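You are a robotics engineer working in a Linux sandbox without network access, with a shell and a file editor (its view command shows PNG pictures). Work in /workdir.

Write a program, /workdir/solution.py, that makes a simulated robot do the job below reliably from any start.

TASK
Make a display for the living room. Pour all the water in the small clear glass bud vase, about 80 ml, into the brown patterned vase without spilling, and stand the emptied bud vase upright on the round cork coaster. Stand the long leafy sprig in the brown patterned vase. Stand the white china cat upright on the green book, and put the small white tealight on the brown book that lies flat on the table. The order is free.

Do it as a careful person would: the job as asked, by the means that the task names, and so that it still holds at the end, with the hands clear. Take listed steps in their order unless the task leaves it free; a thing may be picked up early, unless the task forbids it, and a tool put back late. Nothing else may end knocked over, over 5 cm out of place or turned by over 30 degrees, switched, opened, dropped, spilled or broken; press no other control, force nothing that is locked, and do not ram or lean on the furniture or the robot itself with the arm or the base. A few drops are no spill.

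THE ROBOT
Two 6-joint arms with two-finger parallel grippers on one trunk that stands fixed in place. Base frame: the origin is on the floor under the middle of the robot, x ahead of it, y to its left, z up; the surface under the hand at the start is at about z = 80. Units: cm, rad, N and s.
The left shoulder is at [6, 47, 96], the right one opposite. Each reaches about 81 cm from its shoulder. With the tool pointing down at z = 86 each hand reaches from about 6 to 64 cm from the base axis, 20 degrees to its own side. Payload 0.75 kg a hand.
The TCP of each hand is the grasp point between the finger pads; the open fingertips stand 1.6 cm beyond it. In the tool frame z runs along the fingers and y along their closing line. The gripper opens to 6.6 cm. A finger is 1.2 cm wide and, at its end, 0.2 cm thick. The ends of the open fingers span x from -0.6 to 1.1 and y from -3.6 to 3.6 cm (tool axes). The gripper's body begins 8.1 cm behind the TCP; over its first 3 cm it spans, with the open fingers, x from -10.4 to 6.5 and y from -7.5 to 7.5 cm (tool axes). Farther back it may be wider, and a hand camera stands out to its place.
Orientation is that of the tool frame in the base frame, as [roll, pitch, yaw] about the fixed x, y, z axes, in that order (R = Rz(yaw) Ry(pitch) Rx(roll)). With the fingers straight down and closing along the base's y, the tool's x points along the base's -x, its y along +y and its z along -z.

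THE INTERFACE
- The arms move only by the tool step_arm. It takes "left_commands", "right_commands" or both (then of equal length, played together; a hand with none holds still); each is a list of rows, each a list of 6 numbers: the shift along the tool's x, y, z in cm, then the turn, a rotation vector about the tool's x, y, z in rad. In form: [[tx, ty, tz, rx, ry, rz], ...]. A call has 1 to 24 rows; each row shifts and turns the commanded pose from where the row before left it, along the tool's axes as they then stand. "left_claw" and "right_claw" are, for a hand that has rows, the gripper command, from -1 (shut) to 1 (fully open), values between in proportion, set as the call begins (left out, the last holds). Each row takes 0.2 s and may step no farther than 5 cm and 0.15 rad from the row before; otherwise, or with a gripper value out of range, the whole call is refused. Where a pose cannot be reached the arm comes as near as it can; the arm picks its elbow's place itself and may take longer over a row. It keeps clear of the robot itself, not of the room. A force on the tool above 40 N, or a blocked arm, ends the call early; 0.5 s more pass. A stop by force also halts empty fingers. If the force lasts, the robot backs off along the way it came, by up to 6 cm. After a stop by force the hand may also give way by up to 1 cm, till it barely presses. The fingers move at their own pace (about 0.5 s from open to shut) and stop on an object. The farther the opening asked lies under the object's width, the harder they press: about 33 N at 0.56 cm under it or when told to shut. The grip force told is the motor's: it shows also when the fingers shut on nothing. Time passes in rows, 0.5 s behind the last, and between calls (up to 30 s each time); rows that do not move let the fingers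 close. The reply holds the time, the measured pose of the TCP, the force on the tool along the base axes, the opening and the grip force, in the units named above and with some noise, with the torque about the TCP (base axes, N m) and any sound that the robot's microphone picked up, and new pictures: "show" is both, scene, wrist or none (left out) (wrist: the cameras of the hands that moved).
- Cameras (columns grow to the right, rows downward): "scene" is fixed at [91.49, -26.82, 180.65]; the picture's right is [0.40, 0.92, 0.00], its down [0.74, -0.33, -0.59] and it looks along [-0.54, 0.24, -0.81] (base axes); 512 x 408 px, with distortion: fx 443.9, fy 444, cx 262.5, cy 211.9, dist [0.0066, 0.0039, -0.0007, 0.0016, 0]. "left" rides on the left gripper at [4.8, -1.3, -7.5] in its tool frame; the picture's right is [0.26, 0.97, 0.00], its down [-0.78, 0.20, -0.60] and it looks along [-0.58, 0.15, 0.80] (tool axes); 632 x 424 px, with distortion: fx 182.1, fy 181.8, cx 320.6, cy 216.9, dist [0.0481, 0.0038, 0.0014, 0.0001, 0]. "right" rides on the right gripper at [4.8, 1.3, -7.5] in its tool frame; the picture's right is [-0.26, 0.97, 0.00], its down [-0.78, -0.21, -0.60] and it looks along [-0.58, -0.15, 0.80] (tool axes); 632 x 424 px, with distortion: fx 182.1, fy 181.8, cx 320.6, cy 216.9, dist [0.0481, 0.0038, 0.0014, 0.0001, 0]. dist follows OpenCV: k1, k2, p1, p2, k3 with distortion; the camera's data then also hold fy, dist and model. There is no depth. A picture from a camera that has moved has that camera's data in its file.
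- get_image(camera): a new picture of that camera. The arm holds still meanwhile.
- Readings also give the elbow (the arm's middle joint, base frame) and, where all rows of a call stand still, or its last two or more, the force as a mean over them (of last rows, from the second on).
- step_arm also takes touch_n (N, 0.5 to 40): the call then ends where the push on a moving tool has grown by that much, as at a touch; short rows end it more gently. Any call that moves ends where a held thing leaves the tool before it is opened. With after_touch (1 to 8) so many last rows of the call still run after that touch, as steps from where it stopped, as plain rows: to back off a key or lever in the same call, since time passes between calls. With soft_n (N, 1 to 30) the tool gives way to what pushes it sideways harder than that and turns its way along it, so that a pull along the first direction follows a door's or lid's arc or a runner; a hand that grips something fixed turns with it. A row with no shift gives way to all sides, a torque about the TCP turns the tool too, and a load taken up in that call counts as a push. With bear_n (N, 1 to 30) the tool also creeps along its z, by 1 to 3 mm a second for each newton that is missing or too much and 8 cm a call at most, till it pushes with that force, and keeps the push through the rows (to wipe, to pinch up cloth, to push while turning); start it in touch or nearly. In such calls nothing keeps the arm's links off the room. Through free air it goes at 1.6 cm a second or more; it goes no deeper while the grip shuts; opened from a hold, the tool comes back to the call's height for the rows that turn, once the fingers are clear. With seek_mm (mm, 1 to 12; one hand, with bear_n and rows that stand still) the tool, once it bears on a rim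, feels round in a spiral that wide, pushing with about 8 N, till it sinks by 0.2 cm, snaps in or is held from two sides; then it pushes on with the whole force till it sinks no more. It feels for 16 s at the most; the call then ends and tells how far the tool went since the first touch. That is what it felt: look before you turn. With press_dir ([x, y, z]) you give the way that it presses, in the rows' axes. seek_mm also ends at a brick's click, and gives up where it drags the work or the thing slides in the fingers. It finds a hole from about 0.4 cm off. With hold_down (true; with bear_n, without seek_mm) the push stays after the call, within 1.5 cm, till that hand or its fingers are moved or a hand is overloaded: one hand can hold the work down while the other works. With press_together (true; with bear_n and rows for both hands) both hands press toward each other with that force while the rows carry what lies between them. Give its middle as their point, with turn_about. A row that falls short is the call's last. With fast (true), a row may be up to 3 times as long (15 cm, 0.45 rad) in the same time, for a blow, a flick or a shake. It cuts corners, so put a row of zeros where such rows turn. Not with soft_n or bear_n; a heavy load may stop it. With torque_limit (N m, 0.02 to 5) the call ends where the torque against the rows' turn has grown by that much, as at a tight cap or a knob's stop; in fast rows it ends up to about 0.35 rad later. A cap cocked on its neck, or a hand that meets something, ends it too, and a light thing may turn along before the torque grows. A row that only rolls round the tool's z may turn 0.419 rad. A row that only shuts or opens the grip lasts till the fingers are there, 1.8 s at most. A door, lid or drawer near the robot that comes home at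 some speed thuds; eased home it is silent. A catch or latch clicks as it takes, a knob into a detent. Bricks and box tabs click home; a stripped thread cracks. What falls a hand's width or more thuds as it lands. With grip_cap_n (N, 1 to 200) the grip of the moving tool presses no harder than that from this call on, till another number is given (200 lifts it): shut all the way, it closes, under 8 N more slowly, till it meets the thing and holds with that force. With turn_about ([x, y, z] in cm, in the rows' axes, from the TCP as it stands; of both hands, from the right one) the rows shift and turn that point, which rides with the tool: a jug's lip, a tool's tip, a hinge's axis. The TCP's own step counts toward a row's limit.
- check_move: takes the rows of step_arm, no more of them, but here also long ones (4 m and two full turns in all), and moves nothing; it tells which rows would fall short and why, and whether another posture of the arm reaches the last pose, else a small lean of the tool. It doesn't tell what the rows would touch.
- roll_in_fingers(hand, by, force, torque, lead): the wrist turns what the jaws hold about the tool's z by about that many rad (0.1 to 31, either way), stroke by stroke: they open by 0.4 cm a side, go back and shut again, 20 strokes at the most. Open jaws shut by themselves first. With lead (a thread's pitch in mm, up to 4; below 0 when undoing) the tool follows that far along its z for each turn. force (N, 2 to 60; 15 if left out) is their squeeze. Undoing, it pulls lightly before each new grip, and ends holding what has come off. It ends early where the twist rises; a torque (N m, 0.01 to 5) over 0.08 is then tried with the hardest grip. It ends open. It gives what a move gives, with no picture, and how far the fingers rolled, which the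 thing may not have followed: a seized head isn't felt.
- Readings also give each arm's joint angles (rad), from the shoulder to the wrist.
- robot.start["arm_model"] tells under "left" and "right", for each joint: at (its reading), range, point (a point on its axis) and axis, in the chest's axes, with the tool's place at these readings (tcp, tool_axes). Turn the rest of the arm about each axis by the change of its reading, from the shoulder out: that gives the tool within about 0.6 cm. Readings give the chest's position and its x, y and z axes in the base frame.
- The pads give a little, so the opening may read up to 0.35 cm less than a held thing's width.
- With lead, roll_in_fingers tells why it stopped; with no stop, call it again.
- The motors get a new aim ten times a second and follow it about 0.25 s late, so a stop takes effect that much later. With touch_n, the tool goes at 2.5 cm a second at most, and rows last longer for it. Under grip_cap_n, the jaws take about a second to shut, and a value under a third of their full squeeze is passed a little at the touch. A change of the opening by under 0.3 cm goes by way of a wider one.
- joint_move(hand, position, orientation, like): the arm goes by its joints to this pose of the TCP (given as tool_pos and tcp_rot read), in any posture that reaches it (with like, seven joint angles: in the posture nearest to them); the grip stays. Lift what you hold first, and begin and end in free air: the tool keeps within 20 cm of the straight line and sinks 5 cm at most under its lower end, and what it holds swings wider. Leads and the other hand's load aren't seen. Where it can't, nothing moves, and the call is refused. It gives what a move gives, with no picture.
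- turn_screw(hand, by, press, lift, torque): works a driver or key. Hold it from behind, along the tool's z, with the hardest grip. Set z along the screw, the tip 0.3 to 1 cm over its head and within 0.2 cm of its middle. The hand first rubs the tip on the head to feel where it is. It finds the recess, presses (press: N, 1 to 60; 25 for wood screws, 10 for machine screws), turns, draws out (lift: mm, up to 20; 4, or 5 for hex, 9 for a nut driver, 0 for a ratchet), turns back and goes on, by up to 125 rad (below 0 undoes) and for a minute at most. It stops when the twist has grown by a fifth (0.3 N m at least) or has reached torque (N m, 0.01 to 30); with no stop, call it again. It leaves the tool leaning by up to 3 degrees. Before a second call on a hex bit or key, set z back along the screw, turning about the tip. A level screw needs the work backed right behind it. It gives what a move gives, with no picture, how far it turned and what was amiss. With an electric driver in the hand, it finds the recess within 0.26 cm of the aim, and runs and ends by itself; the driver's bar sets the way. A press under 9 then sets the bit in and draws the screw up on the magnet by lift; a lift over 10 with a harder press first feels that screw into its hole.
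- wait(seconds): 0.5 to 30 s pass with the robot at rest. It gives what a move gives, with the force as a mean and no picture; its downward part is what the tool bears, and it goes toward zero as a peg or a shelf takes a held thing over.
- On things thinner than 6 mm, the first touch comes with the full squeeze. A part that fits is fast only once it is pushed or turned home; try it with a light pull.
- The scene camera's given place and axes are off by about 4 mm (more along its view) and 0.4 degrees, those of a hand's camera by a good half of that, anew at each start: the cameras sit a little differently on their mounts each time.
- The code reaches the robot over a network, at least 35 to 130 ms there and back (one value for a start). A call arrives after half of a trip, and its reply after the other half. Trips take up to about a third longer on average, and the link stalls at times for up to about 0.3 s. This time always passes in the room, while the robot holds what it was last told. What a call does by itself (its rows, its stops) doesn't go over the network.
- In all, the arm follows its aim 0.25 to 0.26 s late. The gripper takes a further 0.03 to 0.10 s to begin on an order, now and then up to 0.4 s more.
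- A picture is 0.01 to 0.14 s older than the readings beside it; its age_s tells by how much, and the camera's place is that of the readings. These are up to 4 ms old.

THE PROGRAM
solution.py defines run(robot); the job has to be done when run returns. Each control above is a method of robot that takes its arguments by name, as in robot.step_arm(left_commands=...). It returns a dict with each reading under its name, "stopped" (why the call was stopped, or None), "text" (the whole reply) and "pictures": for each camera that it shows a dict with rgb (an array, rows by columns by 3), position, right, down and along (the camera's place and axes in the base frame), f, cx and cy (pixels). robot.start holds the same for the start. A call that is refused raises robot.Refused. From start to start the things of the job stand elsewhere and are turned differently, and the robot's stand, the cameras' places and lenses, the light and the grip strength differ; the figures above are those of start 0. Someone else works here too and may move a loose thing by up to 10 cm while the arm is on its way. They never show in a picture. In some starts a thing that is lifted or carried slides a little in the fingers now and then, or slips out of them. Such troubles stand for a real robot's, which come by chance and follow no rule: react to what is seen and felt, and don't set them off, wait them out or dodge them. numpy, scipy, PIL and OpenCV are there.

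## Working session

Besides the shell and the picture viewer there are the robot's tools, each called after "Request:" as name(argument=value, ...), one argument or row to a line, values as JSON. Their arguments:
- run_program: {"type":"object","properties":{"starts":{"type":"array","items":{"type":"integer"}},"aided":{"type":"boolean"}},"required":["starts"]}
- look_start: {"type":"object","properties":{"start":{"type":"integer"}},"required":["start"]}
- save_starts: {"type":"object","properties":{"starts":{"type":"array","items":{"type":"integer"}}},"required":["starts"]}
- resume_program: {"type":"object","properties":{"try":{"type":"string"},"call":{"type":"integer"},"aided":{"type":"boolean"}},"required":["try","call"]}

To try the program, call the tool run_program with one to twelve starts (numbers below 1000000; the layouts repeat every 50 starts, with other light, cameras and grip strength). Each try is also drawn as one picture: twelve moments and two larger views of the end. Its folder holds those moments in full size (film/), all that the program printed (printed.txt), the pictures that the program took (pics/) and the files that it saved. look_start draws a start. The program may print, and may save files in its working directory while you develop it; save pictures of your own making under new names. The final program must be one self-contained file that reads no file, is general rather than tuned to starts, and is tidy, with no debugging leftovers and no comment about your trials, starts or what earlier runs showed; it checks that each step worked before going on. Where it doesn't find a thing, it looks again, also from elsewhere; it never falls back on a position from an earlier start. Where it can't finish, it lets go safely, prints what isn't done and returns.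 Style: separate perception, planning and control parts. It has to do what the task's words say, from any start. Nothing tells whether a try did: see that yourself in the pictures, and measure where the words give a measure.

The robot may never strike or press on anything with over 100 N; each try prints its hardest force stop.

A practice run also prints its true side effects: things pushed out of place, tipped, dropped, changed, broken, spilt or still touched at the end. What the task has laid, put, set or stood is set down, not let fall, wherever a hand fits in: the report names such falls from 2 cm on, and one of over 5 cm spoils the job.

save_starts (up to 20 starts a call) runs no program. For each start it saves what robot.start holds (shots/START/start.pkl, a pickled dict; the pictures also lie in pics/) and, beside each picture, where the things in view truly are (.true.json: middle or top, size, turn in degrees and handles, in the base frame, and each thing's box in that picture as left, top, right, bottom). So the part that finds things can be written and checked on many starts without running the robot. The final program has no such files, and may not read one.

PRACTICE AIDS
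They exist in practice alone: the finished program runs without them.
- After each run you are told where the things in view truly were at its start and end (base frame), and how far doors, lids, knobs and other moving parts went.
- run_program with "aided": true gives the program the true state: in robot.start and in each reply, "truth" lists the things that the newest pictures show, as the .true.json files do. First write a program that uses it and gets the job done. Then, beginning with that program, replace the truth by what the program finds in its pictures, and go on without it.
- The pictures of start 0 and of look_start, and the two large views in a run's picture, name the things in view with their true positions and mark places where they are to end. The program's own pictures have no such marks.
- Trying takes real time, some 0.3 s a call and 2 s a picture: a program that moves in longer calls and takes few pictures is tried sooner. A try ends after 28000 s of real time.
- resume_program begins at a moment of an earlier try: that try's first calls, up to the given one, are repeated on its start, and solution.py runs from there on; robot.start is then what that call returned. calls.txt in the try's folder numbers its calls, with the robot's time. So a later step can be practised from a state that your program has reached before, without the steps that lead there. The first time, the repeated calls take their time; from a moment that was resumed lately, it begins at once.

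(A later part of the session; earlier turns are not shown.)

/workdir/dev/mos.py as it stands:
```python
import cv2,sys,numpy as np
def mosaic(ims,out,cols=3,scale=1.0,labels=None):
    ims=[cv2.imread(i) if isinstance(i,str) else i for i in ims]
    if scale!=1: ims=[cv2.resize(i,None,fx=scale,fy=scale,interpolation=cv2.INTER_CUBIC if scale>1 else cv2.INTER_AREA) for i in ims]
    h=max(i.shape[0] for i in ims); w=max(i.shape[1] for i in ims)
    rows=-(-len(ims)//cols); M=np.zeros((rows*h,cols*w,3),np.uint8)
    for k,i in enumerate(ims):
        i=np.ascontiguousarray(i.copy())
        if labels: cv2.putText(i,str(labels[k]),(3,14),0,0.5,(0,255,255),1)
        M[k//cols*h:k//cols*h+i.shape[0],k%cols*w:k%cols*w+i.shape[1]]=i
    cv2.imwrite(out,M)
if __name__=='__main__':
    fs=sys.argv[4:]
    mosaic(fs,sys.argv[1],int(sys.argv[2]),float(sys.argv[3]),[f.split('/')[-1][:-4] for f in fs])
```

```bash
cd /workdir/dev; python3 - <<'E'
import cv2,glob,os
from mos import mosaic
ims=[]
for d in sorted(glob.glob('/workdir/runs/040_*')):
    calls=[l.split() for l in open(d+'/calls.txt') if l[0].isdigit()]
    w=[i for i,c in enumerate(calls) if c[-1]=='wait'][0]
    n=sum(c[-1]=='get_image' for c in calls[:w]); fs=sorted(glob.glob(d+'/pics/*.png'))
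    total=sum(c[-1]=='get_image' for c in calls); fs=fs[len(fs)-total:]
    for tag,k in (('before',n-5),('after',n+1)):
        im=(255*(cv2.imread(fs[k])/255.)**0.7).astype('uint8')[0:260,190:450]; im=cv2.resize(im,(280,280))
        cv2.putText(im,d[-3:]+' '+tag+' '+os.path.basename(fs[k])[:-4],(4,272),0,0.5,(0,255,255),1); ims.append(im)
    print(d[-3:],'pour at call',w+1,'re-anchors at',[c[0] for c in calls if c[-1]=='joint_move'][2:])
mosaic(ims,'/workdir/view/a2.png',6)
E
cd ..; cmp solution.py runs/040_start397/solution.py && echo same; grep -c -i "harness\|truth\|pickle\|open(" solution.py
```

```text
352 pour at call 153 re-anchors at []
356 pour at call 151 re-anchors at ['258', '270', '286', '289']
360 pour at call 150 re-anchors at []
365 pour at call 158 re-anchors at ['132']
370 pour at call 175 re-anchors at []
372 pour at call 155 re-anchors at ['198', '205', '231', '237', '259', '268', '306', '308']
378 pour at call 163 re-anchors at []
383 pour at call 152 re-anchors at ['71', '88']
388 pour at call 210 re-anchors at []
397 pour at call 196 re-anchors at []
same
0
```

View /workdir/view/a2.png

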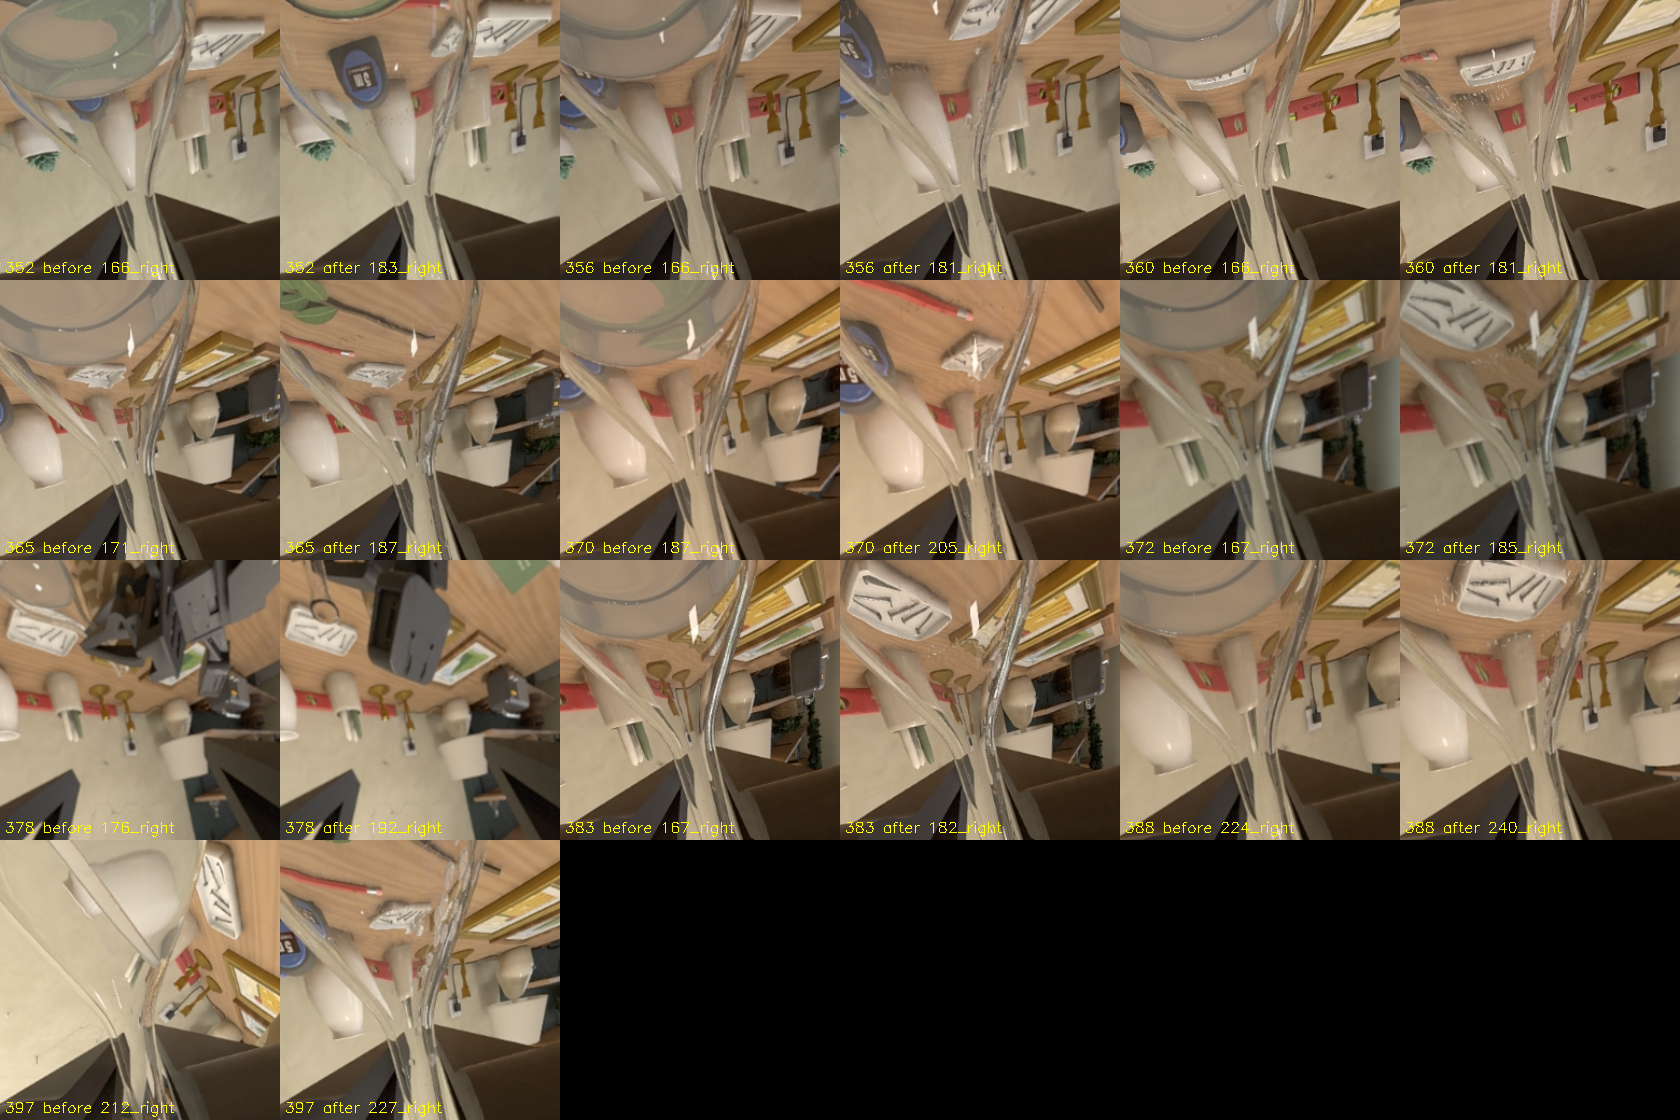

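View /workdir/runs/040_start372/film.png

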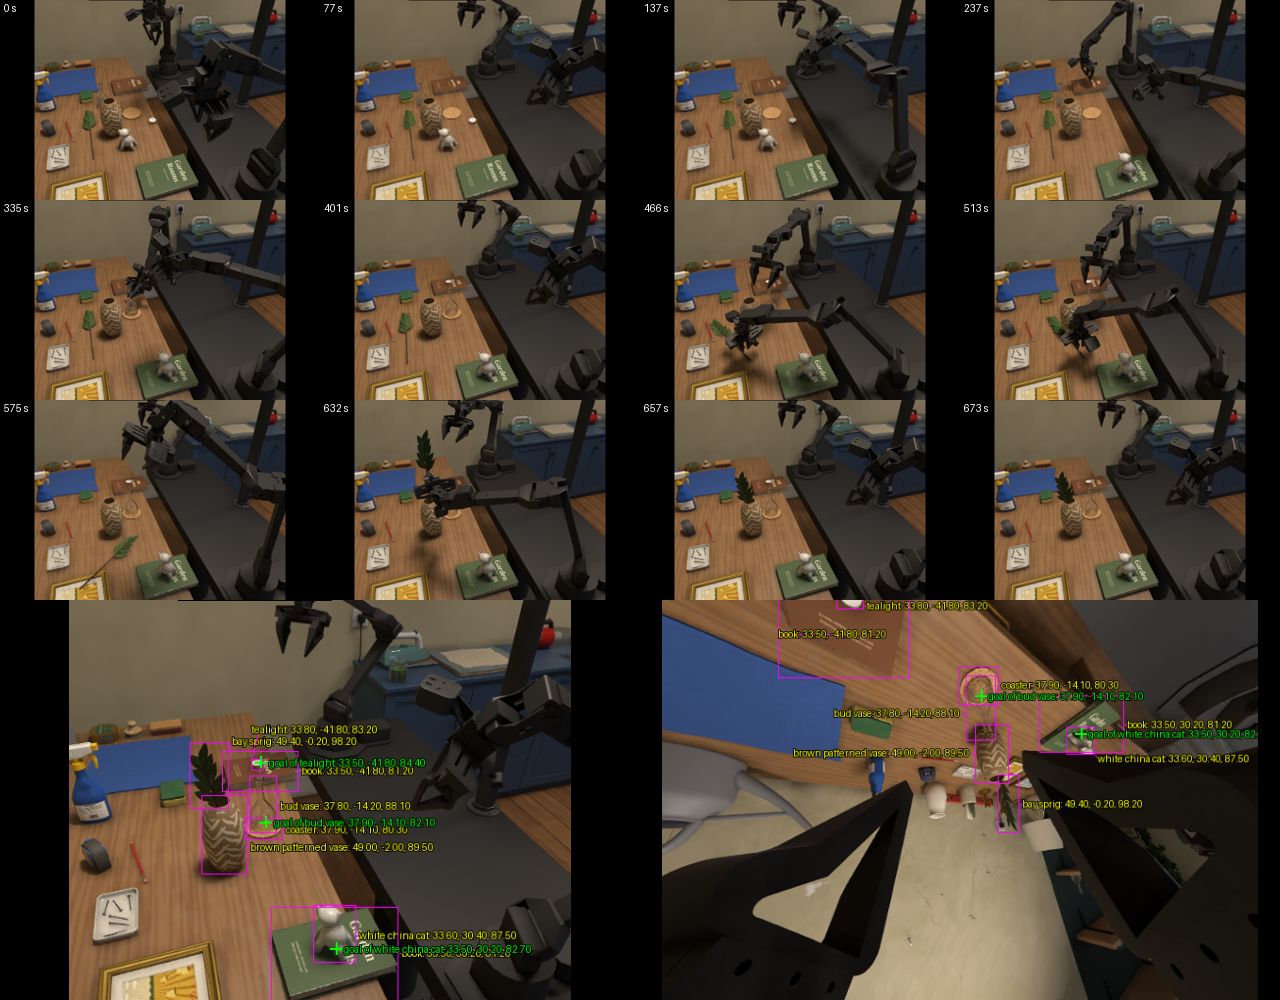

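View /workdir/runs/040_start356/film.png

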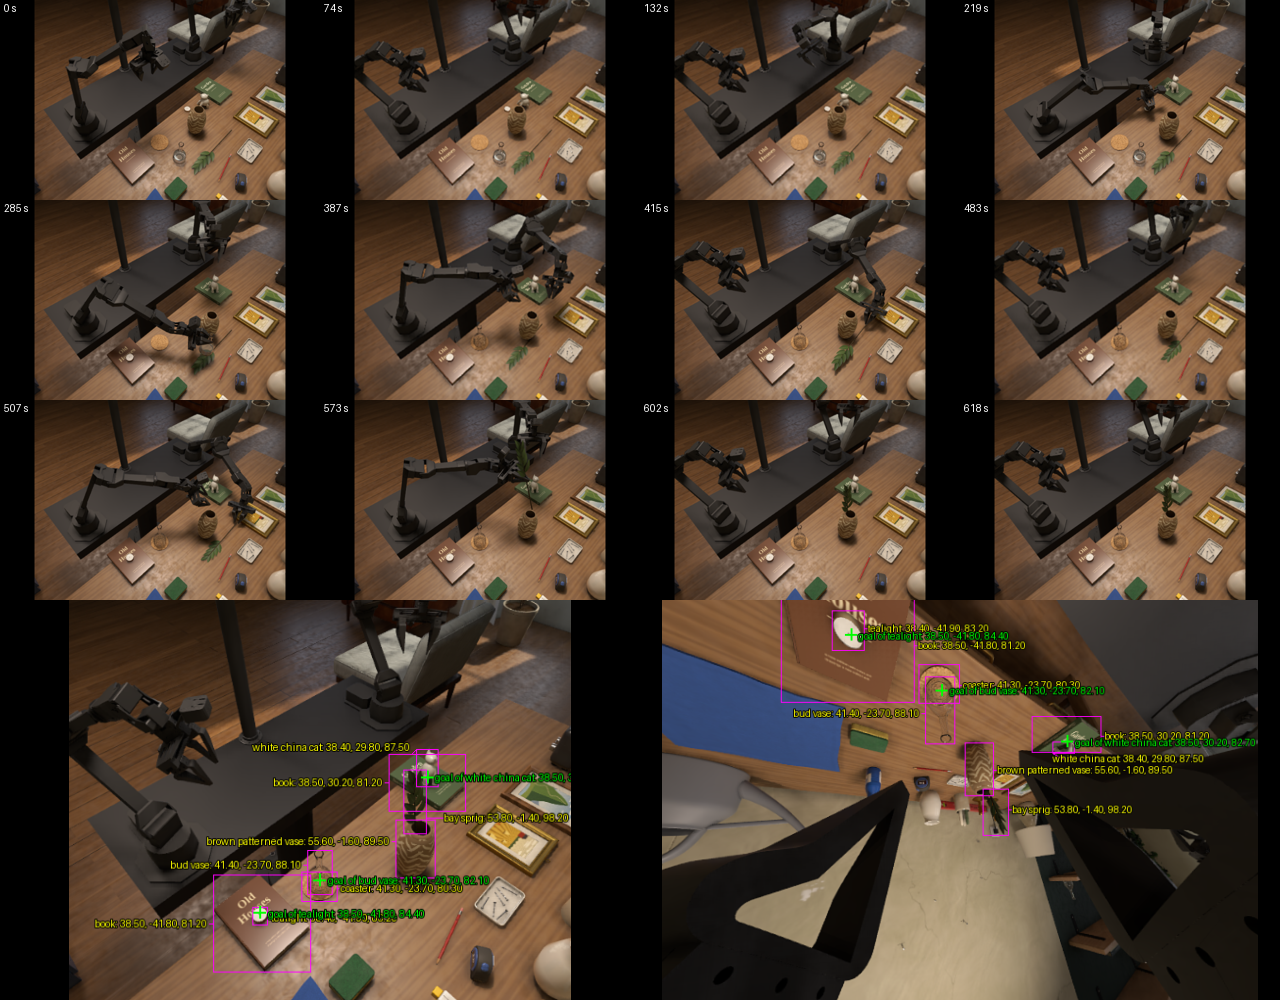

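```bash
cd /workdir; cmp solution.py final_v4.py && echo same; ls runs/040_start378/pics | tail -80 | tr '\n' ' '; echo; cat runs/040_start378/printed.txt | tail -30
```

```text
same
197_left.json 197_left.png 200_scene.json 200_scene.png 201_right.json 201_right.png 202_left.json 202_left.png 207_scene.json 207_scene.png 208_right.json 208_right.png 209_left.json 209_left.png 218_scene.json 218_scene.png 219_right.json 219_right.png 220_left.json 220_left.png 224_scene.json 224_scene.png 225_right.json 225_right.png 226_left.json 226_left.png 233_scene.json 233_scene.png 234_right.json 234_right.png 235_left.json 235_left.png 238_scene.json 238_scene.png 239_right.json 239_right.png 240_left.json 240_left.png 242_scene.json 242_scene.png 243_right.json 243_right.png 244_left.json 244_left.png 256_scene.json 256_scene.png 257_right.json 257_right.png 258_left.json 258_left.png 261_scene.json 261_scene.png 262_right.json 262_right.png 263_left.json 263_left.png 265_scene.json 265_scene.png 266_right.json 266_right.png 267_left.json 267_left.png 276_scene.json 276_scene.png 277_right.json 277_right.png 278_left.json 278_left.png 279_scene.json 279_scene.png 280_right.json 280_right.png 281_left.json 281_left.png 282_scene.json 282_scene.png 284_right.json 284_right.png 286_left.json 286_left.png 
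```

View /workdir/runs/040_start378/pics/193_left.png

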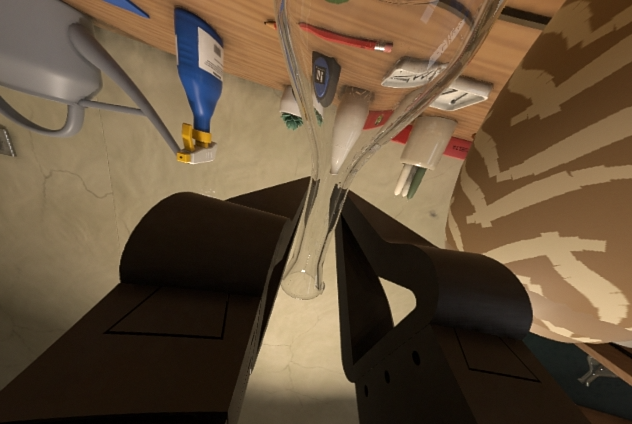

